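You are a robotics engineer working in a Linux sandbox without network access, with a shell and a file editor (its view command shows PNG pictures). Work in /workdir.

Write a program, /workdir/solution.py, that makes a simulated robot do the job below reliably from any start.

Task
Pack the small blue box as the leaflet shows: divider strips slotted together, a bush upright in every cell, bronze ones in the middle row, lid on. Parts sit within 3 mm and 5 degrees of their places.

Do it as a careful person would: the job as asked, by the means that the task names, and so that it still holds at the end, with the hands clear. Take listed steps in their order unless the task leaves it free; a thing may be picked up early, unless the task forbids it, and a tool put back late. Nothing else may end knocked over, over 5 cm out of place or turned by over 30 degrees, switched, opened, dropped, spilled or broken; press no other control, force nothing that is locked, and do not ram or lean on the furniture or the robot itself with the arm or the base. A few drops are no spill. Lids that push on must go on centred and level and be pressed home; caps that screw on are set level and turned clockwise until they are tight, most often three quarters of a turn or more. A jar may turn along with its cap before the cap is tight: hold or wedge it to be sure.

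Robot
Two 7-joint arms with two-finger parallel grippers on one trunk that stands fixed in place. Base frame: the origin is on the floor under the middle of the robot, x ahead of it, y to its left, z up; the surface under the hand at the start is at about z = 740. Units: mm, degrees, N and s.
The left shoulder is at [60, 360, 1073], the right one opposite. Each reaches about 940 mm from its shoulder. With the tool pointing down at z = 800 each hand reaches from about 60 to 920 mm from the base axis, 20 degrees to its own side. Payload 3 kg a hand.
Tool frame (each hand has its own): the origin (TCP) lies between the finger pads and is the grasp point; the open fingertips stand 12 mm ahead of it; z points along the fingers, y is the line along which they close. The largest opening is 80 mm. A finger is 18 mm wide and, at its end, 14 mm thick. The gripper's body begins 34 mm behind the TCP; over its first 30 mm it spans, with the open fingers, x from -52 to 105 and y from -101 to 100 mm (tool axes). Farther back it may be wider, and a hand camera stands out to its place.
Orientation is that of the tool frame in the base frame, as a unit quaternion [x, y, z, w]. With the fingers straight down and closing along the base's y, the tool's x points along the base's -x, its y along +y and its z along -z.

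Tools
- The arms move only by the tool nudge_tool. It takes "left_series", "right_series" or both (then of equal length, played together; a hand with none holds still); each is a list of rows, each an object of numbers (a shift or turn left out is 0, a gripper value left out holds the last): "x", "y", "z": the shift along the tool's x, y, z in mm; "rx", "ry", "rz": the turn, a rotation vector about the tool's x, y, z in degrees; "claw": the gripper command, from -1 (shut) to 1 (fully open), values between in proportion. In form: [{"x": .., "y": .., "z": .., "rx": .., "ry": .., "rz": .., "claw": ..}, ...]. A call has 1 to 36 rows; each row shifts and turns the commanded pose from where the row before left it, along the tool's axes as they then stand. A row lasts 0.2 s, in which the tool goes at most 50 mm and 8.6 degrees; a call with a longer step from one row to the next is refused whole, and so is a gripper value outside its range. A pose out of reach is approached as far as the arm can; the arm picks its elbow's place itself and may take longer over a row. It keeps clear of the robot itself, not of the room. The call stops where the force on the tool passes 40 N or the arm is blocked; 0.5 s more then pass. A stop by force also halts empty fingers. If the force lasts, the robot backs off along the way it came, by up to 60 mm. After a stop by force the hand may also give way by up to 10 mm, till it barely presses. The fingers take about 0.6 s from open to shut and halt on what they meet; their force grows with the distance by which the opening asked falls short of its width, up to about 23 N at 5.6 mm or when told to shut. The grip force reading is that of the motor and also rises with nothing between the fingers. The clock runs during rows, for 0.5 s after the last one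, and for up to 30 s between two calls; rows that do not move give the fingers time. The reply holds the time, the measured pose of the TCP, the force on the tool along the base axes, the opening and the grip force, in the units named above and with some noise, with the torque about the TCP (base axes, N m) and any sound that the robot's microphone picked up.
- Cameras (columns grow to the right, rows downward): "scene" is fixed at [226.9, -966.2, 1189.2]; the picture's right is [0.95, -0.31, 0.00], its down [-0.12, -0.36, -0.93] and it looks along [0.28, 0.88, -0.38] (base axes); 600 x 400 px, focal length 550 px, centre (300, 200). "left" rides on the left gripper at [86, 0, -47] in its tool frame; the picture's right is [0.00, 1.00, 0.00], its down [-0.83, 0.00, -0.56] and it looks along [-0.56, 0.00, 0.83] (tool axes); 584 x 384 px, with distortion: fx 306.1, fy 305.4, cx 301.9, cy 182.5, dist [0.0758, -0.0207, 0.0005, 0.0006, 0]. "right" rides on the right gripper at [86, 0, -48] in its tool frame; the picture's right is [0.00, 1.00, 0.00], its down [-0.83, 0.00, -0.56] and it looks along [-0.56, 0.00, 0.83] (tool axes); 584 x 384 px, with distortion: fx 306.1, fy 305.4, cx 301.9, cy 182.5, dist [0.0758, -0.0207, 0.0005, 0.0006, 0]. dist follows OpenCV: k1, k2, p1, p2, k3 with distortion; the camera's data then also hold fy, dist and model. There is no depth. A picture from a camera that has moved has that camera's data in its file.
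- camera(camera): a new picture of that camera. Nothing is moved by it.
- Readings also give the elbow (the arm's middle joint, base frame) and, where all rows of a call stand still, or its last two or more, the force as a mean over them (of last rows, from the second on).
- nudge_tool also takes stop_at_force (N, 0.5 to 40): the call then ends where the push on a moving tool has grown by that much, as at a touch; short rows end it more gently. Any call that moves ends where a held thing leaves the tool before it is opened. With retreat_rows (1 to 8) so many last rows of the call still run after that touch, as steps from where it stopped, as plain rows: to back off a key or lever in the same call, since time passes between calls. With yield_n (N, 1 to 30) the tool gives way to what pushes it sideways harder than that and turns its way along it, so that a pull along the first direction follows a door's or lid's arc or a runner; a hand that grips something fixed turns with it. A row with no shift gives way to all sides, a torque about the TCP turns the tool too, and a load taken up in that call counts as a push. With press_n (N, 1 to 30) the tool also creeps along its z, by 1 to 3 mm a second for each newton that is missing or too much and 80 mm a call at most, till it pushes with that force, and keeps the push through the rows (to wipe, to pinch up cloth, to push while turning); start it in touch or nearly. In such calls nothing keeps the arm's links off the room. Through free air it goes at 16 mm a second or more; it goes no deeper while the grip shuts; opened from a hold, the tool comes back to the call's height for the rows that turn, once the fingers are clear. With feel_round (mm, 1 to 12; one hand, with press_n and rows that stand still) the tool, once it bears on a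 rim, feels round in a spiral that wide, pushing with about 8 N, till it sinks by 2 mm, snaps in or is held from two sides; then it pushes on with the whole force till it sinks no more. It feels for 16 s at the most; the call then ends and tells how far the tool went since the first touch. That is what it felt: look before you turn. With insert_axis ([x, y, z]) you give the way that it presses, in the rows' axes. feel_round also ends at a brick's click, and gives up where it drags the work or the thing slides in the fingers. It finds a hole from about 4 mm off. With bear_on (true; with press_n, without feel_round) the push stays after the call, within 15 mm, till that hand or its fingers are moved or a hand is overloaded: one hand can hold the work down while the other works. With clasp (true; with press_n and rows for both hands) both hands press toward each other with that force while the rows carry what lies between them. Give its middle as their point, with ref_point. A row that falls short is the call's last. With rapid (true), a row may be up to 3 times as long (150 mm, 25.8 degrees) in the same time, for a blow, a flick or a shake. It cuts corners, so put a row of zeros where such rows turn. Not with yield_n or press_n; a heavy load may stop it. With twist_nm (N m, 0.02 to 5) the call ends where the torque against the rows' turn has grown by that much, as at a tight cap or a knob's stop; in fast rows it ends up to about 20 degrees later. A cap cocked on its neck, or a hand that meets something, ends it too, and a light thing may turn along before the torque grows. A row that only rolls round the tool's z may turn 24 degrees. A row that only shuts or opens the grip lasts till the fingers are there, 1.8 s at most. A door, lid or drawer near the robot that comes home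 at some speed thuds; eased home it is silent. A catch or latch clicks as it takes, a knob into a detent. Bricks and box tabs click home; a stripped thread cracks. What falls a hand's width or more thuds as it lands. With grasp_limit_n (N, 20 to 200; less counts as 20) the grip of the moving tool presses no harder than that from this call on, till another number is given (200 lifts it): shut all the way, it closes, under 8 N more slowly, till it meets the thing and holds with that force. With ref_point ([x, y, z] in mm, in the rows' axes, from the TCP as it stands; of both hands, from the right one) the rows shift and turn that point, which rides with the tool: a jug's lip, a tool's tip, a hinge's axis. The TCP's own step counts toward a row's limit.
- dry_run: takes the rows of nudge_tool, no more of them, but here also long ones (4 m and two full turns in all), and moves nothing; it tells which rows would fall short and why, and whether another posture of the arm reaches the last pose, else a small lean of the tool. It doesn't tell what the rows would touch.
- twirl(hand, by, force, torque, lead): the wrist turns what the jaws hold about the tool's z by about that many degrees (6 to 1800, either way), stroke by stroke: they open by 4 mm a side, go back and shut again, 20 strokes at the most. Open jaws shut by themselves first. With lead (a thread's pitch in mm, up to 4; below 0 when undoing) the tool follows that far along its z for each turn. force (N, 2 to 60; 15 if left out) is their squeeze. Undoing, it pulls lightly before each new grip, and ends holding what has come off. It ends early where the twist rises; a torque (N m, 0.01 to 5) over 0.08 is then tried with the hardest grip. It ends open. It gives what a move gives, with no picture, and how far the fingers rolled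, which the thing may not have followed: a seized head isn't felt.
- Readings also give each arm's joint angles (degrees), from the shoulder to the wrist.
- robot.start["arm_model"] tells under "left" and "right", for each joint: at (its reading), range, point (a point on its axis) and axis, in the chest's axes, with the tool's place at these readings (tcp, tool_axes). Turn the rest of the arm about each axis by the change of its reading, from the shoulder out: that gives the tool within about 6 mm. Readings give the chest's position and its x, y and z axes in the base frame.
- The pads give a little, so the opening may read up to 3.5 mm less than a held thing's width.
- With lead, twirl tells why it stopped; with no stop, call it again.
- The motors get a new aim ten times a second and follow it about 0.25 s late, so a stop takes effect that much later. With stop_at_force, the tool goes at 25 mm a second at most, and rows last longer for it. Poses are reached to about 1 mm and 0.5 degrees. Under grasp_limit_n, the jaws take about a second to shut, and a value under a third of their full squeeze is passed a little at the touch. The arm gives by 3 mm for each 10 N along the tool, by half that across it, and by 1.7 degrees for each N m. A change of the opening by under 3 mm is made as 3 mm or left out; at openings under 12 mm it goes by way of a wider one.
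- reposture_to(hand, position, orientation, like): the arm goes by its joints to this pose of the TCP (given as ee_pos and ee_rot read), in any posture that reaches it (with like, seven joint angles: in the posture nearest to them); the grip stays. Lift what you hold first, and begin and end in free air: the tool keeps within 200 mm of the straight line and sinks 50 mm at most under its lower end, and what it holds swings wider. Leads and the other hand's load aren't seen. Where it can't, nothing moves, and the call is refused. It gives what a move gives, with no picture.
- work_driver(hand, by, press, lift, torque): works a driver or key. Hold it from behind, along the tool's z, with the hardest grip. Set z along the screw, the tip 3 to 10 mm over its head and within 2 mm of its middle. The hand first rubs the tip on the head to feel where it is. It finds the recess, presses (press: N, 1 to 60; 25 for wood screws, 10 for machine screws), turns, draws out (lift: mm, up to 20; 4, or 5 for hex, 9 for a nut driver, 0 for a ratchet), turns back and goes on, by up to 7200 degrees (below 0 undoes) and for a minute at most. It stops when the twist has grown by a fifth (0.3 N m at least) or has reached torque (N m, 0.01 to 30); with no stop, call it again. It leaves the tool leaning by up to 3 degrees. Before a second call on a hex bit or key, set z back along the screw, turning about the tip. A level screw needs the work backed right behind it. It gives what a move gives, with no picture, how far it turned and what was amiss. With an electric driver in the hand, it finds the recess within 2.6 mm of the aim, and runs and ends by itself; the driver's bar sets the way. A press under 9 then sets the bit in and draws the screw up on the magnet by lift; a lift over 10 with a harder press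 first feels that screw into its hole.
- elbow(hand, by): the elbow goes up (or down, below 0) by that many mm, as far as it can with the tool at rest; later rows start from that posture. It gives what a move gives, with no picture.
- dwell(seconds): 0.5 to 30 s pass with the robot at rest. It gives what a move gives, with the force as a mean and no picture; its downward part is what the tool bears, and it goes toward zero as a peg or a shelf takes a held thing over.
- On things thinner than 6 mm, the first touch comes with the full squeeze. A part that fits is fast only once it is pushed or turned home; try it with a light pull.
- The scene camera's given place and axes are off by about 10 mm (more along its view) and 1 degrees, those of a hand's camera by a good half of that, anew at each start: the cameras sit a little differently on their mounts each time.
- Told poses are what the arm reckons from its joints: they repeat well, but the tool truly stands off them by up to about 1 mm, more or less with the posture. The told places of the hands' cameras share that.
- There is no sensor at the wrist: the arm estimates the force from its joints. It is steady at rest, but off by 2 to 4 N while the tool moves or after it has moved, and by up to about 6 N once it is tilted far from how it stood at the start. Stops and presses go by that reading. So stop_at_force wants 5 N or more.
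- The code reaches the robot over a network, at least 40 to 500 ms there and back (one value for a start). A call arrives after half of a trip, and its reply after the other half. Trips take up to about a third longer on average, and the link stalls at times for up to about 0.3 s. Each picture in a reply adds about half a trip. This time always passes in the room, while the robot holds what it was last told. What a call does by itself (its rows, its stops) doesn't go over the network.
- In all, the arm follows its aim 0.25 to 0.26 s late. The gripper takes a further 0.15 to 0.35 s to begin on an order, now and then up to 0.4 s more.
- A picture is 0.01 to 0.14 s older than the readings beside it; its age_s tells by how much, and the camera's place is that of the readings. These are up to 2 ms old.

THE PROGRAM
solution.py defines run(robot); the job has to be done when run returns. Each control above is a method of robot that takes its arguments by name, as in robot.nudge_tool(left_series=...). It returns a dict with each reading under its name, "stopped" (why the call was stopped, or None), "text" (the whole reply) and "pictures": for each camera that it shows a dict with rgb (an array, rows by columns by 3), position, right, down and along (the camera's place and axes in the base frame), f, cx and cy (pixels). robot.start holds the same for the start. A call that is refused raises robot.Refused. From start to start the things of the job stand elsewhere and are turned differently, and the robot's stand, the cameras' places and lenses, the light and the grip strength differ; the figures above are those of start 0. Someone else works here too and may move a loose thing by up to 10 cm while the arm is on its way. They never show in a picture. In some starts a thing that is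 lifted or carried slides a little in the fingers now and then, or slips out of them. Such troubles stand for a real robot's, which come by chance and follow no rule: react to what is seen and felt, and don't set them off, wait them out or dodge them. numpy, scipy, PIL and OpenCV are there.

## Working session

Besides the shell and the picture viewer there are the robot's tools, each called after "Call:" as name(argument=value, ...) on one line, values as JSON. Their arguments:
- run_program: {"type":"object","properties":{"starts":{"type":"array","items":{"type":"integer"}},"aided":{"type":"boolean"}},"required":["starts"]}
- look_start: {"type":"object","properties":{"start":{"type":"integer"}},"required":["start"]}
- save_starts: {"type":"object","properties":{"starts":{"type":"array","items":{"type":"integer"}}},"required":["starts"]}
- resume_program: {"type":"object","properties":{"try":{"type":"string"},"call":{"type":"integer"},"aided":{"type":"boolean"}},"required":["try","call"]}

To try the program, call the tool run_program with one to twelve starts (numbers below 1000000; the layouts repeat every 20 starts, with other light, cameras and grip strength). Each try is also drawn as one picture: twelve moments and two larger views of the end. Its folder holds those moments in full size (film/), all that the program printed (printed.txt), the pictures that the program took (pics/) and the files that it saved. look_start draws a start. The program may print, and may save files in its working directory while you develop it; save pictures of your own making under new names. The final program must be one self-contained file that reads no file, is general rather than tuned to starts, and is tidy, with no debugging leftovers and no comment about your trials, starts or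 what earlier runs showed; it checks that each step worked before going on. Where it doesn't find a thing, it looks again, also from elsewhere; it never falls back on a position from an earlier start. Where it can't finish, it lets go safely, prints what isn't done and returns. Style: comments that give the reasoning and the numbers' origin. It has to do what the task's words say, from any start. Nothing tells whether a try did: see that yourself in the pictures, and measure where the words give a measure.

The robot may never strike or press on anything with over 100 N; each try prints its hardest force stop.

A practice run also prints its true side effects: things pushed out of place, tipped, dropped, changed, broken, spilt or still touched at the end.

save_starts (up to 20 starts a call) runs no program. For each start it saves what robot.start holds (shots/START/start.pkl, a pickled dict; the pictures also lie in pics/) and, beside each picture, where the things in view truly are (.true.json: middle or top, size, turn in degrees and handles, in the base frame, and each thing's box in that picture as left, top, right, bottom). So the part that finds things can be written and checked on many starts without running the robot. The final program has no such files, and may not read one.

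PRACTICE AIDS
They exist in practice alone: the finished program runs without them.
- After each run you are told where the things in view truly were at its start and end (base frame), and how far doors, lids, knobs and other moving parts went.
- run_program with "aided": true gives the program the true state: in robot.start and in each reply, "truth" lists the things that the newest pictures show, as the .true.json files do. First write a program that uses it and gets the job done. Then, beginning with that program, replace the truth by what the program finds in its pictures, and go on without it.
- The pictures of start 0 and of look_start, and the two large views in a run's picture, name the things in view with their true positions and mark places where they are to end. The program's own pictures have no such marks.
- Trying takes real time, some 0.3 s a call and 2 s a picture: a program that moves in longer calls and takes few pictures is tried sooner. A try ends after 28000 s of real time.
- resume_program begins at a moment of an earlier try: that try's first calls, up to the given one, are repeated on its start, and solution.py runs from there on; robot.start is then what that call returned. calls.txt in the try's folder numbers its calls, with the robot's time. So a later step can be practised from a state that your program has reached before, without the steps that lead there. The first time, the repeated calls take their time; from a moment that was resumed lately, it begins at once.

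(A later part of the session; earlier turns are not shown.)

```bash
cd /workdir; sed -n 1,520p dev/p3.py
```

```text
# ---------------------------------------------------------------------------- arms

# The gripper's body with its camera, in the tool frame (from the task). As pictures show, it is
# a cross: the wide part is 66 thick and the camera narrow. The wrist lies behind it.
HAND_LOW, HAND_HIGH = np.array([-52, -101, -300]), np.array([105, 101, -34])
HAND = np.array([[x, side * y, z] for x, y in ((-52, 45), (-35, 101), (35, 101), (105, 45))
                 for side in (-1, 1) for z in (-34, -64)]
                + [[x, y, -270] for x in (-60, 60) for y in (-60, 60)])
CAMERA = np.array([85.8, 0.1, -47.3])     # its told place, averaged over a turn of the wrist
FINGERTIP = 12.0          # ahead of the TCP
CLEAR = TABLE + 105       # with the TCP this high, what it holds is 25 above the box


class Arm:
    """One arm, moved to absolute poses."""

    def __init__(self, robot, name):
        self.robot, self.name = robot, name
        self.side = 1 if name == "left" else -1
        self.shoulder = np.array([60.0, self.side * 360.0, 1073.0])
        self.camera_error, self.calibrated = Pose(np.zeros(3), np.eye(3)), False
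        self.balance, self.table = np.ones(3), TABLE
        self.read(robot.start)
        self.aim = self.pose      # rows count from the commanded pose, not from the measured one
        self.origin = None        # the pose and opening with which the held thing was taken
        self.mounts = []
        self.note_mount(View(robot.start["pictures"][name], self))

    def read(self, reply):
        self.pose = Pose(reply[self.name + "_ee_pos"],
                         Rotation.from_quat(reply[self.name + "_ee_rot"]).as_matrix())
        self.opening = reply[self.name + "_gripper_width"]
        self.joints = reply[self.name + "_joint angles"]

    def note_mount(self, view):
        """How the camera's told pose goes with the tool's; the median evens out the noise.

        The two are told in frames that lie about a millimetre apart. Taken as part of the
        mount, that offset would count double with the hand turned half round.
        """
        self.mounts.append([*(view.told.p - self.pose(CAMERA)),
                            *as_rotvec(self.pose.R.T @ view.told.R)])
        median = np.median(self.mounts, 0)
        self.offset, self.mount = median[:3], Pose(CAMERA, rotvec(median[3:]))

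    def look(self):
        view = View(self.robot.camera(camera=self.name)["pictures"][self.name], self)
        self.note_mount(view)
        return view

    def wrist(self, pose):
        """The last joint's turn from the middle of its range (164 degrees to either side)."""
        return wrap(tool_yaw(pose) - bearing(pose.p - self.shoulder) + 45 * self.side)

    def slack(self, pose):
        """How far, in mm or degrees, a pose is from the limits of the arm's reach.

        By the arm model, the wrist lies 207 behind the TCP and 88 beside the tool's axis, and
        the elbow lets it be 213 to 719 from the shoulder.
        """
        axis = pose.R[:, 2]
        back = self.shoulder - (pose.p - 207 * axis)
        along = back @ axis
        stretch = np.hypot(np.linalg.norm(back - along * axis) - 88, along)
        return min(710 - stretch, stretch - 220, 152 - abs(self.wrist(pose)))

    def path(self, start, goal, step):
        """Poses a row apart; the hand turns the way round that its last joint allows."""
        yaws = [bearing(p.p - self.shoulder) + self.wrist(p) - 45 * self.side
                for p in (start, goal)]
        if abs(start.R[2, 2]) < 0.3:      # a hand that points level has no yaw to go by
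            yaws = [0.0, 0.0]
        first, last = (turn("z", -yaw) @ p.R for yaw, p in zip(yaws, (start, goal)))
        tip, spin, shift = as_rotvec(first.T @ last), yaws[1] - yaws[0], goal.p - start.p
        count = int(max(np.linalg.norm(shift) / step, (abs(spin) + np.linalg.norm(tip)) / 8)) + 1
        return [Pose(start.p + t * shift, turn("z", yaws[0] + t * spin) @ first @ rotvec(t * tip))
                for t in np.arange(1, count + 1) / count]

    def move(self, *goals, opening=None, step=45.0, **options):
        """Go through the goals in straight lines. Returns False if the move was stopped."""
        poses = [self.aim]
        for goal in goals:
            # A row of rest at each corner keeps the lagging arm from cutting it.
            poses += self.path(poses[-1], goal, step) + [goal]
        for first in range(0, len(poses) - 1, 36):
            part, rows = poses[first:first + 37], []
            for a, b in zip(part, part[1:]):
                shift = a.inverse() * b
                rows.append(dict(zip(("x", "y", "z", "rx", "ry", "rz"),
                                     map(float, [*shift.p, *as_rotvec(shift.R)]))))
                if opening is not None:
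                    rows[-1]["claw"] = float(opening) / 40 - 1
            reply = self.robot.nudge_tool(**{self.name + "_series": rows}, **options)
            self.read(reply)
            if reply["stopped"]:
                straight = np.linalg.norm(as_rotvec(part[0].R.T @ part[-1].R)) < 2
                self.aim = Pose(self.pose.p, part[-1].R if straight else self.pose.R)
                return False
            # The readings scatter by 0.5 mm; leaning on them a little stops any drift.
            error = part[-1].inverse() * self.pose
            self.aim = part[-1].nudged([*0.4 * error.p, *0.3 * as_rotvec(error.R)])
        return True

    def go(self, *goals, opening=None, step=45.0):
        """A move through free air, which has to arrive, with its load if it has one."""
        for _ in range(2):
            arrived = self.move(*goals, opening=opening, step=step)
            if self.origin is not None and self.opening < 1:
                self.origin = None
                raise Setback(f"a part slipped out of the {self.name} hand")
            if not arrived:
                raise Setback(f"the {self.name} arm was stopped on its way")
            goals = goals[-1:]
            if np.linalg.norm(self.pose.p - goals[0].p) < 1.5:
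                return
        if np.linalg.norm(self.pose.p - goals[0].p) > 4:
            raise Setback(f"the {self.name} arm fell short")

    def travel(self, goal, opening=None):
        """Up to a safe height if need be, across, and down to the goal; gently with a load."""
        rise, sink = CLEAR - self.aim.p[2], CLEAR - goal.p[2]
        self.go(*[self.aim.raised(rise)] * int(rise > 3), *[goal.raised(sink)] * int(sink > 3),
                goal, opening=opening, step=45.0 if self.origin is None else 35.0)

    def lower(self, goal, force=8.0):
        """Down to the goal, feeling for a touch. Returns how far above it the hand stopped."""
        if self.move(goal, step=3.0, stop_at_force=force):
            return 0.0
        return max(self.pose.p[2] - goal.p[2], 0.0)

    def lift(self, by):
        self.go(self.aim.raised(by), step=15.0)

    def grip(self, opening):
        """Open or shut the fingers; a jolt as they meet a thing can stop them early."""
        row = {"claw": float(opening) / 40 - 1}
        for _ in range(3):
            reply = self.robot.nudge_tool(**{self.name + "_series": [row]})
            self.read(reply)
            if not reply["stopped"]:
                break
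            self.aim = self.pose
        return self.opening

    def take(self, tool, above, opening, widths, name, early=2.5):
        """Come down by touch from that far above and shut on a thing of such a width."""
        self.go(tool.raised(above))
        if self.lower(tool) > early:
            raise Setback(f"a finger met something on its way to the {name}")
        if not widths[0] < self.grip(0) < widths[1]:
            self.grip(opening)
            raise Setback(f"the fingers missed the {name}")
        self.origin = tool, opening

    def let_go(self, rise):
        opening, self.origin = self.origin[1], None
        self.grip(opening)
        self.lift(rise)

    def set_down(self, tool):
        """Stand the load on the bench or in the rack, by touch."""
        self.travel(tool.raised(35))
        self.lower(tool.raised(-1.5))
        self.let_go(50)

    def back_off(self):
        """After a setback: straight up, and whatever is still held goes back where it was."""
        self.move(self.aim.raised(max(CLEAR - self.aim.p[2], 0)), step=15.0)
        if self.origin is not None and self.opening > 1:
            self.set_down(self.origin[0])
        self.origin = None

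    @property
    def flipped(self):
        """The shoulder can swing half round as the upper arm passes the vertical. The arm is
        then near the end of its first joint, and its calibration no longer holds."""
        return max(abs(self.joints[0]), abs(self.joints[2])) > 100

    def swing(self, pose):
        """Go by the joints, keeping them near the middle of their ranges and the elbow up."""
        self.read(self.robot.reposture_to(
            hand=self.name, position=pose.p.tolist(),
            orientation=Rotation.from_matrix(pose.R).as_quat().tolist(),
            like=[13 * self.side, 15, 0, 110, 0, 55, 13 * self.side]))
        self.aim = self.pose

    def park(self):
        rest = tool_pose([580, self.side * 480, 1000], 0)
        if self.aim.R[2, 2] < -0.3:
            self.move(self.aim.raised(max(CLEAR + 30 - self.aim.p[2], 0)), rest)
        if self.flipped or apart(self.pose.p, rest.p) > 5:
            self.swing(rest)


# ---------------------------------------------------------------------------- grips

STRIP_DEPTH = 20.0        # the fingertips reach this far down a strip, 3 short of the rack
BUSH_DEPTH = 19.0         # and this far into a bore, which leaves room for a slide
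BUSH_DROP = BUSH_DEPTH - 6.5    # a seated bush stands 8 above the strips, which stop the finger
PINCH = 14.4              # from a bush's axis to the middle between fingers that pinch its wall
NARROW = 14.0             # the opening with which a finger fits into a bore or between strips
WIDE = STRIP_HEIGHT + 7   # and that which spans a lying strip
STRIP_WIDTHS = 1.2, 3.3   # openings that go with a strip, less the pads' give
WALL_WIDTHS = 4.0, 9.0    # and with a bush's wall, whose curve the flat inner pad bridges

# A bush topples at atan(18 / 20) = 42 degrees, so one that is set down leaning by 28 rights
# itself. The hand has to tip by the other 62, which is all that its body's corner allows.
MOST_PITCH = 62.0


def strip_grip(kind):
    """The tool in a strip's frame. A long one is taken off-centre, so that its end is in view."""
    return tool_pose([-15.0 * (kind == "long"), 0, FINGERTIP - STRIP_DEPTH], 0)


def bush_grip(side, pitch=0.0):
    """The tool in the frame of a bush's rim, pinching its wall on the +y or -y side."""
    return tool_pose([0, side * PINCH, FINGERTIP - BUSH_DEPTH], 0, pitch)


def lid_grip(yaw, pitch=0.0):
    return tool_pose([0, 0, HANDLE_TOP + FINGERTIP - 13.0], yaw, pitch)


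def cell_tools(place, grip):
    """The tool poses with which a bush, held by that grip, fits into the cell at that place.

    The outer finger needs a corner where four cells meet: it passes between the neighbours.
    """
    return [place.spun(d - bearing(grip.p)) * grip for d in (45, 135, 225, 315)
            if (np.abs(place.p + 31 * heading(d))[:2] < BOX[:2] / 2 - 20).all()]


def hand_clear(tool, obstacles, gap=6.0):
    local = tool.local(obstacles)
    return (tool(HAND)[:, 2].min() > TABLE - 15      # the body's edges are rounded
            and not ((local > HAND_LOW - gap) & (local < HAND_HIGH + gap)).all(1).any())


def finger_rise(tool, opening, obstacles, inner=0.0):
    """How far the tool has to be drawn back for its fingers to clear the obstacles.

    They are 18 wide and 14 thick, more toward their roots; they close as far as inner.
    """
    x, y, z = tool.local(obstacles).T
    under = (np.abs(x) < 12) & (np.abs(y) < opening / 2 + 17 + 0.7 * np.maximum(-8 - z, 0))
    return max(FINGERTIP + 1.5 - z[under & (np.abs(y) > inner)].min(initial=99), 0)


def along_strip(strip, x, end, sloping):
    """The tool over a place on a strip's middle line, looking toward one end."""
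    way = end * strip.R[:, 0]
    return tool_pose(strip([x, 0, -STRIP_HEIGHT / 2]), bearing(way),
                     -np.degrees(np.arcsin(way[2])) * sloping)


def pinches(kind, strip, obstacles):
    """Tool poses and openings for taking a strip that stands or leans by its top edge."""
    lean = np.tan(np.arcsin(abs(strip.R[2, 1])))
    half, opening = STRIP_LENGTH[kind] / 2 - 12, NARROW + 15 * lean
    for x in sorted(np.arange(-half, half, 8), key=abs):
        for end in (1, -1):
            # 15 deep leaves room for the 5 by which a standing strip's height may be misjudged.
            tool = along_strip(strip, x, end, True).shifted(strip.R[:, 2] * 9)
            tool = tool.nudged([0, 0, 8 - FINGERTIP, 0, 0, 0])
            if finger_rise(tool, opening, obstacles) < 5 and hand_clear(tool, obstacles, 2):
                yield tool, opening


def edge_grips(kind, strip, obstacles, places):
    """Tool poses for taking a strip that lies by its long edges, at one of the places (x, end).

    The fingertips aim 2 under its lower side, so that they go down to whatever it lies on.
    """
    under = 3.5 + STRIP_HEIGHT / 2 * abs(strip.R[2, 2])
    for sloping in (True, False):
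        for x, end in places:
            tool = along_strip(strip, x, end, sloping).nudged([0, 0, under - FINGERTIP, 0, 0, 0])
            if finger_rise(tool, WIDE - 3, obstacles) < 5 and hand_clear(tool.raised(2), obstacles, 1):
                yield tool


def handing_places(kind):
    """Where the right hand holds a strip for the left: at one end, with the camera beyond it."""
    return [(end * (10 - STRIP_LENGTH[kind] / 2), end) for end in (1, -1)]


def stray_grips(stray, obstacles):
    """Ways to take a fallen bush: the tool's pose, the width gripped, how far the fingertips
    pass the bush's widest part, and the hand's pitch that stands it up (None if none does).

    It is taken across its diameter near one end. Where something stands beside it, it can be
    taken by the top of its two ends, which only serves to move it into the open.
    """
    azimuth, level = bearing(stray.axis), stray.tilt > 80
    ways = []
    for yaw in range(0, 360, 30) if stray.tilt < 12 else (azimuth, azimuth + 180):
        axis = -stray.axis if level and stray.axis @ heading(yaw) > 0 else stray.axis
        ways.append((yaw, stray.centre + 11 * axis, 2 * BUSH_OUT, axis))
    if level:
        ways += [(azimuth + d, stray.centre + 13 * UP, BUSH_HEIGHT, np.zeros(3)) for d in (-90, 90)]
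    for pitch in (0, -15, 15, 30, 45):
        for yaw, point, width, axis in ways:
            tool = tool_pose(point, yaw, pitch).nudged([0, 0, 9 - FINGERTIP, 0, 0, 0])
            rise = finger_rise(tool, width + 12, obstacles, inner=13)
            tool, bite = tool.nudged([0, 0, -rise, 0, 0, 0]), 9 - rise + 9 * axis[2]
            # Friction still holds a round side a little short of its widest part.
            if bite > (-4 if axis.any() else 5) and hand_clear(tool, obstacles):
                lean = np.degrees(np.arctan2(axis @ tool.R[:, 0], -axis @ tool.R[:, 2]))
                stands = axis.any() and -30 < lean < 96
                yield tool, width, bite, min(lean / 90, 1) * MOST_PITCH if stands else None


# ---------------------------------------------------------------------------- the job

MEETING = np.array([500.0, 0.0, 950.0])   # a strip's centre as it changes hands
PATIENCE = 10             # fresh starts without a part going in, before the job is given up


class Job:
    """What is known of the bench, and the steps that pack the box."""

    def __init__(self, robot):
        self.left, self.right = Arm(robot, "left"), Arm(robot, "right")
        self.active = None
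        self.bench = self.box = self.rack = self.lid = None
        self.clutter = np.zeros((0, 3))      # where the bench isn't bare
        self.strips = []                     # kind and pose of each strip in the rack
        self.loose = None                    # the entry of one that is out of it and not yet in
        self.last = None                     # where a hand was last rid of something
        self.bushes = []                     # upright on the bench
        self.strays, self.duds = [], []      # fallen bushes; places where a rescue has failed
        self.divided = [False] * len(STRIP_PLACES)
        self.cells = [None] * len(BUSH_PLACES)
        self.redone = set()                  # cells whose bush has been taken out once
        self.surveys = self.futile = 0       # in all, and since the last part went in
        self.surveyed = self.inspected = self.full = self.closed = False

    # ------------------------------------------------------------------------ getting about

    def use(self, arm):
        """One hand works at a time; the other waits at its side."""
        if self.active not in (None, arm):
            self.active.park()
        self.active = arm
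        return arm

    def slack(self, arm, pose):
        """Room to spare at a pose and above it: in the arm's reach and to the leaflet."""
        above = Pose(at(pose.p, max(CLEAR, pose.p[2])), pose.R)
        return min(arm.slack(pose), arm.slack(above), self.bench.leaflet_gap(pose(HAND)) - 5)

    @staticmethod
    def merit(arm, pose, room):
        """Room counts up to 25 mm; beyond that, the less the wrist has to turn the better."""
        return min(room, 25) - abs(arm.wrist(pose) - arm.wrist(arm.aim)) / 30

    def best(self, arm, poses):
        """The best of the poses within reach, or None."""
        return max((pose for pose in poses if self.slack(arm, pose) > 0), default=None,
                   key=lambda pose: self.merit(arm, pose, self.slack(arm, pose)))

    def circle(self, arm, point, distance):
        """Pictures of a point from up to four sides and tilts, spread over the wrist's range."""
        ahead = bearing(point - arm.shoulder) - 45 * arm.side + 15 * (self.surveys % 3 - 1)
        views = []
        for swing, pitch in ((-110, 0), (-35, -12), (35, 20), (110, 0)):
            poses = [tool_pose(point, ahead + swing * share, pitch + more)
                     for share in (1, 0.7, 0.4) for more in (0, -10, -20)]
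            # The point is to lie a little above the picture's middle, clear of the fingers.
            poses = [pose.shifted(-pose.R @ (CAMERA + distance * np.array([-0.48, 0, 0.877])))
                     for pose in poses]
            pose = next((pose for pose in poses if self.slack(arm, pose) > 0), None)
            if pose is not None:
                self.use(arm).travel(pose, 80)
                views.append(arm.look())
        return views

    def obstacles(self, but=None):
        """Points on top of the things that are known to stand on the bench."""
        parts = [self.box(box_supports(self.divided, [all(self.divided)] * len(BUSH_PLACES)))]
        parts += [Edges.circle(BUSH_OUT, BUSH_HEIGHT, 1, 24).points + at(bush.middle, TABLE)
                  for bush in self.bushes if bush is not but]
        parts += [pose(strip_top(kind, 10)) for kind, pose in self.strips]
        for thing, (x, y, z) in ((self.rack, RACK), (self.lid, [*LID, HANDLE_TOP - HANDLE[2]]),
                                 (self.lid, [*HANDLE[:2], HANDLE_TOP])):
            if thing is not None:
                parts.append(thing([[u, v, z] for u in np.linspace(-x / 2, x / 2, int(x / 7) + 2)
                                    for v in np.linspace(-y / 2, y / 2, int(y / 7) + 2)]))
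        return np.vstack(parts)

    # ------------------------------------------------------------------------ finding things

    def sweep(self):
        """Twelve overlapping pictures of the bench from 300 above it, each time from new places."""
        shift = 25 * (self.surveys > 1) * heading(137 * self.surveys)
        rows, views = ((430, 25), (570, 25), (700, 15)), []
        for arm, columns in ((self.left, (90, 330)), (self.right, (-130, -400))):
            for y, way in zip(columns, (1, -1)):
                for x, pitch in rows[::way]:
                    self.use(arm).travel(tool_pose(shift + [x, y, 1030], 0, pitch), 80)
                    views.append(arm.look())
            balance(arm, views[-6:])
        return views

    def survey(self):
        """Find everything afresh: the box and what is in it, the parts, and what has fallen."""
        self.surveys, self.futile = self.surveys + 1, self.futile + 1
        views = self.sweep()
        self.bench = self.bench or Bench(views)
        box = spot_box(views, self.bench)
        if box is not None:
            # The box is the same turned half round; its frame has to stay as it was.
            self.box = box.spun(180) if self.box and box.R[0] @ self.box.R[0] < 0 else box
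        elif self.box is None:
            raise Setback("the box wasn't found")
        near = [] if self.full else self.inspect(views)
        if not self.left.calibrated:
            self.measure_box(self.left, views)
        self.take_stock(views)
        if not self.full and len(self.bushes) < self.cells.count(None):
            self.seek_strays(views, near)
        self.surveyed = True

    def measure_box(self, arm, sweep=()):
        """Look at the box from all round; an arm's first such look calibrates its camera."""
        views = self.circle(arm, at(self.box.p, TABLE + 30), 200)
        if len(views) < 2:
            raise Setback("the box is too far away to be looked at")
        if arm.calibrated:
            box = fit_box(views, self.box)
        else:
            box = calibrate(arm, views + [view for view in sweep if view.arm is arm], self.box)
        if box is None:
            raise Setback("the pictures of the box don't agree")
        self.box, arm.calibrated = box, True
        return views

    def inspect(self, sweep=()):
        """Read from pictures which strips and bushes are in the box."""
        views = self.measure_box(self.right, sweep)
        for index, (kind, place) in enumerate(STRIP_PLACES):
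            if not self.divided[index] and strip_in_box(views, kind, self.box * place):
                self.divided[index], self.loose = True, None
        if all(self.divided):
            self.cells = read_cells(views, self.box, self.cells)
        self.inspected = True
        return views

    def see_box(self, views, load=None):
        """Follow the box's small shifts in pictures taken close above it."""
        box = fit_box(views, self.box, load)
        if box is None or apart(box.p, self.box.p) > 5:
            self.active.lift(70)
            box = fit_box([self.active.look()], self.box, load)
        if box is None or apart(box.p, self.box.p) > 8:
            raise Setback("the box isn't where it was")
        self.box = box

    def in_open(self, point):
        """Whether a bush could stand here: before the leaflet, not in the box or on the rack."""
        point = at(point, TABLE)
        return (self.bench.leaflet_gap(point) > 0 and all(
            (np.abs(thing.local(point))[:2] > size[:2] / 2 + 8).any()
            for thing, size in ((self.box, BOX), (self.rack, RACK))))

    def sight_bushes(self, view, low, high):
        found = spot_bushes(view, low, high, view.arm.table + BUSH_HEIGHT)
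        return [bush for bush in found if self.in_open(bush.middle)]

    def take_stock(self, views):
        """Find the rack, the lid and the upright bushes in a sweep's pictures."""
        if self.rack is None:
            # Only a rack with strips in it is easily told from the bench, so it is remembered.
            self.rack = spot_rack(views, self.bench)
            self.strips = strips_in_rack(views, self.rack)
        self.lid = spot_lid(views, self.bench)
        self.bushes = merge_bushes([
            bush for view in views for bush in
            self.sight_bushes(view, view.camera.p[:2] - [170, 260], view.camera.p[:2] + [270, 260])])
        bare, _ = BENCH.share(views, TABLE + BUSH_OUT, is_bench)
        self.clutter = BENCH.points(TABLE + BOX[2])[::4, ::4][gaussian_filter(bare, 3)[::4, ::4] < 0.7]
        self.strays = []

    def strays_near(self, views, places):
        """Fallen bushes near the places, on the bench or on top of the box."""
        over = [p for p in places if (np.abs(self.box.local(p))[:2] < BOX[:2] / 2).all()]
        # A bush wedged in a cell has its centre 42 above the bench, one on another's rim 64.
        strays = find_strays(views, over, self.box.p[2] + np.arange(40, 66, 4), ALL_AXES,
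                             self.box(box_supports(self.divided, self.cells)))
        beside = [p for p in places if self.in_open(p)
                  and all(apart(p, bush.middle) > BUSH_OUT + 8 for bush in self.bushes)]
        strays += find_strays(views, beside, [TABLE + BUSH_OUT], LEVEL_AXES)
        for stray in strays:
            stray.quality -= 0.08 * sum(apart(dud, stray.centre) < 20 for dud in self.duds)
        # Real ones score 1.35 to 1.85; chance likenesses seldom pass 1.3.
        return sorted((s for s in strays if s.quality > 1.27), key=lambda s: -s.quality)

    def seek_strays(self, sweep, near):
        """A bush is missing: search what isn't bare bench, and the top of the box."""
        cells = np.unique(np.round(self.clutter / 20) * 20, axis=0)
        strays = self.strays_near(sweep, [
            p for p in cells if self.bench.margin(p) > 5 and self.in_open(p)])
        if all(self.divided):
            strays += self.strays_near(near, [
                self.box([x, y, 0]) for x in range(-80, 81, 20) for y in range(-60, 61, 20)])
        for stray in sorted(strays, key=lambda stray: -stray.quality):
            if len(self.strays) < 3 and all(apart(stray.centre, s.centre) > 25 for s in self.strays):
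                self.strays.append(stray)

    # ------------------------------------------------------------------------ strips

    def pick_strip(self, kind):
        """Take a strip of that kind from the rack."""
        arm, grip = self.use(self.left), strip_grip(kind)
        options = [(self.best(arm, [entry[1].spun(d) * grip for d in (0, 180)]), entry)
                   for entry in self.strips if entry[0] == kind]
        for tool, entry in options:
```

```bash
cd /workdir; sed -n 521,1060p dev/p3.py
```

```text
            for back, height in ((25, 150), (45, 180)) if tool else ():
                arm.travel(Pose(at(entry[1].p, TABLE + height), tool.R)
                           .nudged([back, 0, 0, 0, 0, 0]), NARROW)
                view, guess = arm.look(), tool * grip.inverse()
                rack = centre_rack(view, self.rack)
                strip = fit_strip(view, kind, Pose(at(guess.p, arm.table + RACK_TOP), guess.R))
                if rack is not None and strip is not None:
                    # The strips stand about centred in the rack.
                    self.rack, strip = rack, strip.nudged([strip.local(rack.p)[0], 0, 0, 0, 0, 0])
                    arm.take(strip * grip, STRIP_DEPTH + 8, NARROW, STRIP_WIDTHS, "strip")
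                    self.strips.remove(entry)
                    self.loose = kind, strip
                    arm.lift(50)
                    return
        self.rack = None
        raise Setback(f"no {kind} strip was found in the rack")

    def set_strip(self, index):
        arm, (kind, place) = self.left, STRIP_PLACES[index]
        self.pick_strip(kind)
        held = strip_grip(kind).inverse()
        tool = self.best(arm, [self.box * place.spun(d) * held.inverse() for d in (0, 180)])
        place, load = self.box.inverse() * tool * held, held(strip_body(kind))
        # The guides take about a millimetre of error, so the box is measured from two heights
        # and the strip's own seat in the fingers as well.
        arm.travel(tool.raised(85))
        high = arm.look()
        self.see_box([high], load)
        arm.go((self.box * place * held.inverse()).raised(50))
        low = arm.look()
        self.see_box([high, low], load)
        tool = self.box * place * (held_strip(low, kind, held) or held).inverse()
        arm.go(tool.raised(46))
        # A strip that slid in the fingers touches the floor up to 20 early; one that catches on
        # a guide or another strip stops 30 or more high.
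        if arm.lower(tool.raised(0.5)) > 24:
            raise Setback("the strip caught on its way in")
        arm.let_go(90)
        view = arm.look()
        self.see_box([view])
        if fit_strip(view, kind, self.box * place, (8, 3)) is None:
            raise Setback("the strip wasn't seen in its place")
        self.divided[index], self.loose, self.futile = True, None, 0

    def seek_strip(self, kind):
        """The loose strip's pose: it is near where it was last, or between rack and box."""
        others = [pose for _, pose in self.strips] + [
            self.box * place for (_, place), done in zip(STRIP_PLACES, self.divided) if done]
        middle, aside = (self.box.p + self.rack.p) / 2, 130 * heading(137 * self.surveys)
        for place in (self.last, self.box.p, self.rack.p, middle + aside, middle - aside):
            views = self.circle(self.left, at(place, TABLE + 15), 240)
            found = find_strip(views, kind, place, others)
            # Real ones score 1.5 to 1.85.
            if found and found[0][0] > 1.35:
                return found[0][1]
        raise Setback(f"a loose {kind} strip wasn't found")

    def rack_strip(self, held):
        """Stand the strip that the left hand pinches in the groove that it came from."""
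        home = self.loose[1]
        tool = self.best(self.left, [home.spun(d) * held.inverse() for d in (0, 180)])
        if tool is None:
            raise Setback("the rack is out of reach")
        self.left.set_down(tool)
        self.last = home.p

    def hand_over(self, kind, strip):
        """The right hand, which has taken a flat strip by its edges, turns it upright, and the
        left pinches its other end. Returns the strip's pose in the left hand."""
        left, right = self.left, self.right
        x, _, z = right.aim.local(strip([0, 0, -STRIP_HEIGHT / 2]))
        up = np.sign(strip.R[:, 2] @ right.aim.R[:, 1])
        # Pointing at 72 degrees, the arm has 20 to spare in every joint, either way up.
        axes = np.array([np.cross(up * UP, heading(72)), up * UP, heading(72)]).T
        giver = Pose(MEETING - axes @ [x, 0, z], axes)
        strip = Pose.flat(*MEETING, bearing(-axes[:, 0])).raised(STRIP_HEIGHT / 2)
        grip = tool_pose([STRIP_LENGTH[kind] / 2 - 10, 0, FINGERTIP - STRIP_DEPTH], 180)
        taker = strip * grip
        right.lift(CLEAR + 60 - right.aim.p[2])
        try:
            right.swing(giver)
            right.go(giver)
            self.active = left
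            left.go(taker.shifted(160 * axes[:, 2]).raised(40), taker.raised(40), opening=20)
            left.take(taker, 28, 20, STRIP_WIDTHS, "strip")
            # Should it have to be put back now, the place for that is the rack.
            left.origin, right.origin = (self.loose[1] * grip, 20), None
            right.grip(WIDE + 10)
            right.go(right.aim.shifted(-40 * axes[:, 2]))
        finally:
            left.move(left.aim.raised(40), left.aim.raised(40).shifted(160 * axes[:, 2]))
            right.park()
            if right.origin is not None:
                self.use(right)
        return grip.inverse()

    def lay_out(self, arm, kind, strip):
        """Lay the held strip on bare bench, where the right hand can get at one of its ends."""
        tree, line = cKDTree(np.vstack([self.obstacles(), self.clutter])[:, :2]), strip_top(kind)
        centre = strip([0, 0, -STRIP_HEIGHT / 2])
        spots = BENCH.points(arm.table + STRIP_THICK / 2)[::8, ::8].reshape(-1, 3)
        spots = spots[(tree.query(spots[:, :2])[0] > 36) & (self.bench.margin(spots) > 36)]
        for spot in spots[np.argsort(distances(spots, centre))]:
            for swing in sorted(range(-180, 180, 20), key=abs):
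                laid = Pose.flat(*spot, strip.yaw + swing)
                tool = Pose(spot + turn("z", swing) @ (arm.aim.p - centre), turn("z", swing) @ arm.aim.R)
                ends = [tool_pose(laid([x, 0, FINGERTIP]), laid.yaw + 90 - 90 * end)
                        for x, end in handing_places(kind)]
                if (tree.query(laid(line)[:, :2])[0].min() > 36 and self.slack(arm, tool) > 10
                        and self.bench.margin(laid(line)).min() > 25
                        and max(self.slack(self.right, end) for end in ends) > 15):
                    # A sloping strip is set down on its lower end, and falls flat from there.
                    hang = np.ptp(strip(strip_body(kind))[:, 2]) / 2
                    arm.lift(CLEAR + hang - arm.aim.p[2])
                    arm.travel(Pose(at(tool.p, CLEAR + hang), tool.R))
                    arm.set_down(tool.raised(hang - STRIP_THICK / 2))
                    self.last = spot
                    return
        raise Setback("there is no room to lay a strip down")

    def drag_strip(self, kind, strip):
        """No finger fits beside it: press on it and slide it toward more room."""
        tree, centre = cKDTree(self.obstacles()), strip([0, 0, -STRIP_HEIGHT / 2])
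        line = strip(strip_top(kind)) - STRIP_HEIGHT / 2 * strip.R[:, 2] + 15 * UP
        shift = max((25 * heading(d) for d in range(0, 360, 30)), key=lambda shift: min(
            tree.query(line + shift)[0].mean(), self.bench.margin(line + shift).min()))
        for arm in (self.left, self.right):
            tool = self.best(arm, [tool_pose(centre + FINGERTIP * UP, strip.yaw + d) for d in (0, 180)])
            if tool is not None:
                self.use(arm).travel(tool.raised(25), 0)
                arm.lower(tool.raised(-5))
                arm.move(arm.aim.shifted(shift), step=3.0, press_n=6)
                arm.aim = arm.pose
                arm.lift(30)
                return
        raise Setback("a fallen strip is out of reach")

    def fetch_strip(self):
        """Bring a strip that has slipped or stuck a step nearer to standing in the rack again."""
        (kind, home), self.futile = self.loose, self.futile + 0.5
        strip, obstacles = self.seek_strip(kind), self.obstacles()
        self.last = centre = strip([0, 0, -STRIP_HEIGHT / 2])
        if same_place(strip, home, 8) and strip.R[2, 2] > 0:
            self.strips.insert(0, self.loose)
            self.loose = None
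            return
        half, plans = STRIP_LENGTH[kind] / 2 - 10, []
        if strip.R[2, 2] > 0.68:
            plans += [("rack", self.left, *grip) for grip in pinches(kind, strip, obstacles)]
        if abs(strip.R[2, 1]) > np.cos(np.radians(9)):
            # The fit tilts a flat strip by up to 5 degrees, taking its thickness for width.
            across = np.sign(strip.R[2, 1]) * np.cross(strip.R[:, 0], UP)
            across /= np.linalg.norm(across)
            strip = Pose(centre + STRIP_HEIGHT / 2 * across, np.array(
                [strip.R[:, 0], np.cross(across, strip.R[:, 0]), across]).T)
            plans += [("hand", self.right, tool, WIDE)
                      for tool in edge_grips(kind, strip, obstacles, handing_places(kind))][:2]
        if strip.R[2, 2] > 0.68:
            others = list(pinches(kind, strip, obstacles))
        else:
            places = [(x, end) for x in sorted(np.arange(-half, half, 8), key=abs) for end in (1, -1)]
            others = [(tool, WIDE) for tool in edge_grips(kind, strip, obstacles, places)]
        plans += [("bench", arm, *grip) for grip in others for arm in (self.left, self.right)]
        plans = [plan for plan in plans if self.slack(*plan[1:3]) > 0]
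        # Where grips have failed before, others are taken.
        skip = sum(apart(dud, centre) < 8 for dud in self.duds) ** 2
        self.duds.append(centre)
        if skip >= len(plans):
            self.drag_strip(kind, strip)
            return
        goal, arm, tool, opening = plans[skip]
        self.use(arm).travel(tool.raised(45), opening)
        widths = {"rack": STRIP_WIDTHS, "hand": (STRIP_HEIGHT - 4, STRIP_HEIGHT + 1), "bench": (1.2, 34)}
        arm.take(tool, 24, opening, widths[goal], "fallen strip", early=5)
        self.duds.pop()
        if goal == "bench":
            self.lay_out(arm, kind, strip)
        elif goal == "hand":
            self.rack_strip(self.hand_over(kind, strip))
        else:
            # The pads have stood it upright between them.
            x, _, z = arm.aim.local(strip.p)
            arm.lift(CLEAR + 35 - arm.aim.p[2])
            self.rack_strip(Pose([x, 0, z], turn("y", 180)))

    # ------------------------------------------------------------------------ bushes

    def finger_room(self, bush, tool, obstacles):
        """The gap between the outer finger, opened narrowly, and whatever stands near."""
        side = np.sign(tool.local(at(bush.middle, tool.p[2]))[1])
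        finger = tool([[x, -side * y, FINGERTIP] for x in (-9, 0, 9) for y in (7, 15, 23)])
        return min(distances(obstacles, point).min() for point in finger)

    def bush_pick(self, arm, bush, grips):
        """The best tool pose for taking a bush by one of the grips, and that grip; or None."""
        rim, obstacles = at(bush.middle, arm.table + BUSH_HEIGHT), self.obstacles(bush)
        obstacles = obstacles[np.argsort(distances(obstacles, rim))[:200]]
        options = []
        for grip in grips:
            for yaw in range(-180, 180, 15):
                tool = Pose.flat(*rim, yaw) * grip
                room = min(self.slack(arm, tool), 2 * (self.finger_room(bush, tool, obstacles) - 5))
                if room > 0:
                    options.append((self.merit(arm, tool, room), tool, grip))
        return max(options, key=lambda option: option[0])[1:] if options else None

    def pick_bush(self, arm, bush, tool):
        """Take a bush after a close look. Returns False if that look calls for another plan."""
        self.use(arm).travel(tool.raised(80), NARROW)
        seen = merge_bushes(self.sight_bushes(arm.look(), bush.middle - 130, bush.middle + 130))
        count, self.bushes = len(self.bushes), seen + [
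            old for old in self.bushes if old is not bush
            and all(apart(old.middle, new.middle) > 2 * BUSH_IN for new in seen)]
        if len(self.bushes) < count:
            raise Setback("a bush isn't where it was")
        same = next((new for new in seen if apart(new.middle, bush.middle) < 8), None)
        if same is None or same.kind != bush.kind:
            return False
        tool = tool.shifted(at(same.middle - bush.middle, 0))
        if self.finger_room(same, tool, self.obstacles(same)) < 2:
            return False
        arm.take(tool, BUSH_DEPTH + 8, NARROW, WALL_WIDTHS, "bush")
        self.bushes.remove(same)
        arm.lift(30)
        return True

    def resting_pose(self, arm, centre, axis, pitch, near, keep_off=()):
        """A tool pose that sets a held bush (centre and axis in the tool frame) on bare bench
        where the right hand reaches it with ease; or None."""
        obstacles = np.vstack([self.obstacles(), self.clutter, *keep_off])
        spots = BENCH.points(arm.table)[::8, ::8].reshape(-1, 3)
        spots = spots[np.abs(distances(spots, self.right.shoulder) - 545) < 195]
        # Steeply tipped, the hand can't point away from the robot: the fifth joint would end.
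        swings = np.arange(-60, 121 if pitch > 25 else 300, 20) * -arm.side
        for spot in spots[np.argsort(distances(spots, near))]:
            # There has to be room to take it again, with the hand turned any way.
            if (self.bench.margin(spot) < 60 or self.bench.leaflet_gap(spot) < 95
                    or distances(obstacles, spot).min() < 48):
                continue
            tools = []
            for swing in swings:
                axes = tool_pose(spot, bearing(spot - arm.shoulder) + swing, pitch).R
                upright = min(abs(axes[2] @ axis), 1.0)
                height = BUSH_HEIGHT / 2 * upright + BUSH_OUT * np.sqrt(1 - upright ** 2)
                tools.append(Pose(spot + height * UP - axes @ centre, axes))
            tool = self.best(arm, [tool for tool in tools if self.slack(arm, tool) > 10
                                   and hand_clear(tool, obstacles)])
            if tool is not None:
                return tool
        return None

    def pinched_rest(self, arm, grip, pitch, near, keep_off=()):
        held = grip.inverse()
        return self.resting_pose(arm, held(-BUSH_HEIGHT / 2 * UP), held.R[:, 2], pitch, near,
                                 keep_off)

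    def shift_bush(self, bush, keep_off=()):
        """Stand a bush on a better place, with a leaning hand or the left one if need be."""
        for arm in (self.right, self.left):
            for pitch in (0, 8, -8, 15, -15):
                pick = self.bush_pick(arm, bush, [bush_grip(side, pitch) for side in (-1, 1)])
                rest = pick and self.pinched_rest(arm, pick[1], pitch, bush.middle, keep_off)
                if rest:
                    if self.pick_bush(arm, bush, pick[0]):
                        arm.set_down(rest)
                        self.bushes.append(
                            Bush((rest * pick[1].inverse()).p[:2], bush.quality, bush.tint))
                    return
        raise Setback("a bush is out of reach")

    def set_bush(self, index):
        arm, (kind, place) = self.right, BUSH_PLACES[index]
        tools = {grip: self.best(arm, [self.box * tool for tool in cell_tools(place, grip)])
                 for grip in (bush_grip(-1), bush_grip(1))}
        bushes = sorted((bush for bush in self.bushes if bush.kind == kind),
                        key=lambda bush: apart(bush.middle, self.box.p))
        if not bushes:
            raise Setback(f"no {kind} bush was found")
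        for bush in bushes:
            pick = self.bush_pick(arm, bush, [grip for grip in tools if tools[grip]])
            if pick is not None:
                break
        else:
            self.shift_bush(bushes[self.surveys % len(bushes)])
            return
        if not self.pick_bush(arm, bush, pick[0]):
            return
        grip = pick[1]
        tool = self.box.inverse() * self.best(
            arm, [self.box * tool for tool in cell_tools(place, grip)])
        self.inspected = False
        arm.travel((self.box * tool).raised(70))
        self.see_box([arm.look()], grip.inverse()(bush_body()))
        arm.go((self.box * tool).raised(58))
        # On a strip's top the bush would stop the hand 20 high.
        if arm.lower((self.box * tool).raised(BUSH_DROP)) > 9:
            raise Setback("the bush caught on its way in")
        arm.let_go(70)
        view = arm.look()
        self.see_box([view])
        rim = self.box(place.p)
        found = spot_bushes(view, rim - 45, rim + 45, rim[2])
        if all(apart(other.middle, rim) > 5 for other in found):
            raise Setback("the bush wasn't seen in its cell")
        self.cells[index], self.futile = Bush(place.p[:2], bush.quality, bush.tint), 0

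    def misplaced(self):
        """The cells whose bush is of the wrong kind or near the 3 mm that it may be off."""
        return [index for index, (bush, (kind, place)) in enumerate(zip(self.cells, BUSH_PLACES))
                if bush and (bush.kind != kind or apart(bush.middle, place.p)
                             > (2.9 if index in self.redone else 2.3))]

    def take_out(self, index):
        """Lift a bush out of its cell by the little that stands above the strips."""
        arm, bush, place = self.use(self.right), self.cells[index], BUSH_PLACES[index][1]
        place = Pose(at(bush.middle, place.p[2]), place.R)
        for grip in (bush_grip(side).raised(BUSH_DROP) for side in (-1, 1)):
            tool = self.best(arm, [self.box * tool for tool in cell_tools(place, grip)])
            rest = tool and self.pinched_rest(arm, grip, 0, self.box.p)
            if rest:
                break
        else:
            raise Setback("a misplaced bush is out of reach")
        self.redone.add(index)
        arm.travel(tool.raised(30), NARROW)
        arm.take(tool, 15, NARROW, WALL_WIDTHS, "bush")
        self.cells[index] = None
        arm.lift(50)
        arm.set_down(rest)
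        self.surveyed = False

    def rescue_plans(self, stray, arms):
        """Arm, grip pose, width and resting pose for taking a fallen bush, the best first.

        Standing it up counts most, then a good bite and an upright hand.
        """
        options = []
        for tool, width, bite, pitch in stray_grips(stray, self.obstacles()):
            for arm in (arm for arm in arms if self.slack(arm, tool) > 0):
                merit = (10 * min(bite, 6) - 1000 * tool.R[2, 2] - 30 * arms.index(arm)
                         + self.merit(arm, tool, self.slack(arm, tool)))
                options.append((merit, arm, tool, width, 0))
                if pitch is not None:
                    options.append((merit + 150, arm, tool, width, pitch))
        for _, arm, tool, width, pitch in sorted(options, key=lambda option: -option[0]):
            rest = self.resting_pose(arm, tool.local(stray.centre), stray.axis @ tool.R, pitch,
                                     stray.centre)
            if rest is not None:
                yield arm, tool, width, rest

    def rescue(self):
        """Stand the likeliest of the fallen bushes up again, or at least get it into the open."""
        guess = self.strays.pop(0).centre
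        arms = sorted((self.right, self.left),
                      key=lambda arm: apart(arm.shoulder, guess) + 200 * (arm is self.left))
        strays = self.strays_near(self.circle(arms[0], guess, 170),
                                  [guess + [x, y, 0] for x in (-16, 0, 16) for y in (-16, 0, 16)])
        self.duds.append(guess)
        if not strays:
            return
        # Where a grip has failed before, the next best is taken.
        tries = sum(apart(dud, guess) < 20 for dud in self.duds)
        plans = list(islice(self.rescue_plans(strays[0], arms), tries))
        if not plans:
            raise Setback("a fallen bush can't be got at")
        arm, tool, width, rest = plans[-1]
        self.use(arm).travel(tool.raised(60), width + 10)
        arm.take(tool, 35, width + 10, (width - 6, width + 2), "fallen bush")
        self.duds.pop()
        arm.lift(50)
        arm.travel(rest.raised(CLEAR + 25 - rest.p[2]))
        arm.set_down(rest)
        arm.travel(tool_pose(at(rest.p, CLEAR + 60), tool_yaw(rest)))
        self.surveyed = False

    # ------------------------------------------------------------------------ box and lid

    def box_slack(self, box):
        """The least room that the hands have in the steps still to do if the box stands there."""
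        needs = [(self.left, [place.spun(d) * strip_grip(kind) for d in (0, 180)])
                 for (kind, place), done in zip(STRIP_PLACES, self.divided) if not done]
        needs += [(self.right, cell_tools(place, bush_grip(-1)) + cell_tools(place, bush_grip(1)))
                  for (_, place), bush in zip(BUSH_PLACES, self.cells) if bush is None]
        needs += [(self.left, [LID_PLACE * lid_grip(d) for d in (0, 180)])]
        return min(max(self.slack(arm, box * tool) for tool in tools) for arm, tools in needs)

    def bring_box_near(self):
        """The hands can't reach all of the box: slide it by a wall, no farther than needed."""
        outline = Grid(-BOX / 2, BOX / 2 + 1, BOX[1] / 9).points(BOX[2]).reshape(-1, 3)

        def way(shift):
            return np.vstack([self.box(outline) + t * shift for t in np.linspace(0.2, 1, 5)])

        def in_way(shift):
            points = way(shift)
            return [b for b in self.bushes if distances(points, b.middle).min() < BUSH_OUT + 12]

        def allowed(shift):
            things = ((self.rack, np.array([STRIP_LENGTH["long"], RACK[1]])), (self.lid, LID))
            return (self.bench.margin(self.box(outline) + shift).min() > 5
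                    and all((np.abs(thing.local(way(shift))[:, :2]) > size / 2 + 12).any(1).all()
                            for thing, size in things if thing)
                    and self.box_slack(self.box.shifted(shift)) > 12)

        shifts = [r * heading(d) for r in range(15, 200, 15) for d in range(0, 360, 15)]
        shifts.sort(key=lambda shift: np.linalg.norm(shift) + 25 * len(in_way(shift)))
        shift = next(filter(allowed, shifts), None)
        if shift is None:
            raise Setback("the box can't be brought within reach")
        if in_way(shift):
            self.shift_bush(in_way(shift)[0], [way(shift)])
            return
        # The fingers straddle a wall beside an empty cell, half-way between its guides.
        x, y = (BOX[:2] - WALL) / 2
        walls = [(s * x, 0, 90) for s in (-1, 1)] + [
            (u * PITCH / 2, s * y, 0) for u in (-1, 1) for s in (-1, 1)]
        grips = [tool_pose([x, y, BOX[2]], yaw + d) for x, y, yaw in walls for d in (0, 180)
                 if all(apart(bush.middle, (x, y)) > 30 for bush in self.cells if bush)]

        def room(arm, tool):
            gap = min((apart(bush.middle, tool.p) for bush in self.bushes), default=99) - 46
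            return min(self.slack(arm, tool), self.slack(arm, tool.shifted(shift)), gap)

        options = [(room(arm, self.box * grip), arm, grip)
                   for arm in (self.right, self.left) for grip in grips]
        most, arm, grip = max(options, key=lambda option: option[0], default=(0, None, None))
        if most <= 0:
            raise Setback("no wall of the box can be gripped")
        self.use(arm).travel((self.box * grip).raised(90), NARROW)
        self.see_box([arm.look()])
        arm.take(self.box * grip, 20, NARROW, (1, 5), "box's wall")
        arm.move(arm.aim.shifted(shift), step=5.0, stop_at_force=15)
        self.box = self.box.shifted(at(arm.pose.p - arm.origin[0].p, 0))
        arm.let_go(40)
        self.surveyed = False

    def check_lid(self):
        """Measure a lid that isn't on the bench. One whose skirt rests on a wall stands 4 high."""
        views = self.measure_box(self.left)
        self.lid = fit_lid(views, self.lid)
        if self.lid is None:
            raise Setback("the lid isn't where it was")
        seat = (self.box * LID_PLACE).inverse() * self.lid
        self.closed = (apart(seat.p, (0, 0)) < 2.5 and abs(seat.p[2]) < 2.3
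                       and abs(wrap(seat.yaw, 180)) < 2 and seat.R[2, 2] > np.cos(np.radians(2)))

    def set_lid(self):
        self.full = True
        if self.lid is None:
            raise Setback("the lid wasn't found")
        if not on_bench(self.lid):
            self.check_lid()
            if self.closed:
                return
        # Across the handle if the wrist allows; else by its ends, which lets the hand lean.
        grips = [lid_grip(yaw) for yaw in (0, 180)] + [
            lid_grip(yaw, pitch) for pitch in (0, 8, -8, 15, -15) for yaw in (90, 270)]
        for arm, grip in ((arm, grip) for arm in (self.left, self.right) for grip in grips):
            tool = self.best(arm, [self.box * LID_PLACE.spun(d) * grip for d in (0, 180)])
            if tool is not None and self.slack(arm, self.lid * grip) > 0:
                break
        else:
            raise Setback("the lid is out of reach")
        tool, width = self.box.inverse() * tool, np.ptp(handle_body() @ grip.R[:, 1])
        self.use(arm).travel((self.lid * grip).raised(60), width + 16)
        if on_bench(self.lid):
            self.lid = fit_lid([arm.look()], self.lid)
            if self.lid is None:
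                raise Setback("the lid isn't where it was")
        arm.take(self.lid * grip, 20, width + 16, (width - 4, width + 2), "lid")
        arm.lift(30)
        arm.travel((self.box * tool).raised(60))
        self.see_box([arm.look()], grip.inverse()(handle_body()))
        arm.go((self.box * tool).raised(SKIRT + 8))
        arm.lower((self.box * tool).raised(-6), force=15)      # till it is pressed home
        arm.let_go(70)
        self.lid = self.box * tool * grip.inverse()

    # ------------------------------------------------------------------------ the whole

    def advance(self):
        """Take the next step, going by what is known."""
        if self.active is not None and self.active.flipped:
            self.active.park()
        # A bush that still can't be stood up or found mustn't hold up the others for good;
        # packing them also makes room on the bench.
        kinds = {bush.kind for bush in self.bushes if self.futile > PATIENCE / 2}
        empty = [index for index, bush in enumerate(self.cells) if bush is None]
        ready = [index for index in empty if BUSH_PLACES[index][0] in kinds]
        if not self.surveyed:
            self.survey()
        elif self.full:
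            self.set_lid()
        elif self.loose is not None:
            self.fetch_strip()
        elif self.strays and not (ready and self.in_open(self.strays[0].centre)):
            self.rescue()
        elif self.box_slack(self.box) < (1 if any(self.divided) else 6):
            self.bring_box_near()
        elif not all(self.divided):
            self.set_strip(self.divided.index(False))
        elif self.misplaced():
            self.take_out(self.misplaced()[0])
        elif empty:
            self.set_bush((ready or empty)[0])
        elif not self.inspected:
            self.inspect()
            self.surveyed = None not in self.cells
        else:
            self.set_lid()

    def undone(self):
        placed = sum(bush is not None for bush in self.cells) - len(self.misplaced())
        return (f"{self.divided.count(False)} strips and {len(self.cells) - placed} bushes "
                "aren't in their places, and the lid isn't on")


def run(robot):
    job, shaken = Job(robot), False
    # The job has some 25 steps; the rest is for putting things right.
    for _ in range(120):
        try:
            if shaken:
                job.active.back_off()
                job.last, job.surveyed, shaken = job.active.pose.p, False, False
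            if job.closed or job.futile > PATIENCE:
                job.active.park()
                break
            job.advance()
        except (Setback, robot.Refused) as setback:
            print("Setback:", setback)
            shaken = True
    print("The box is packed." if job.closed else "Not finished: " + job.undone())
```

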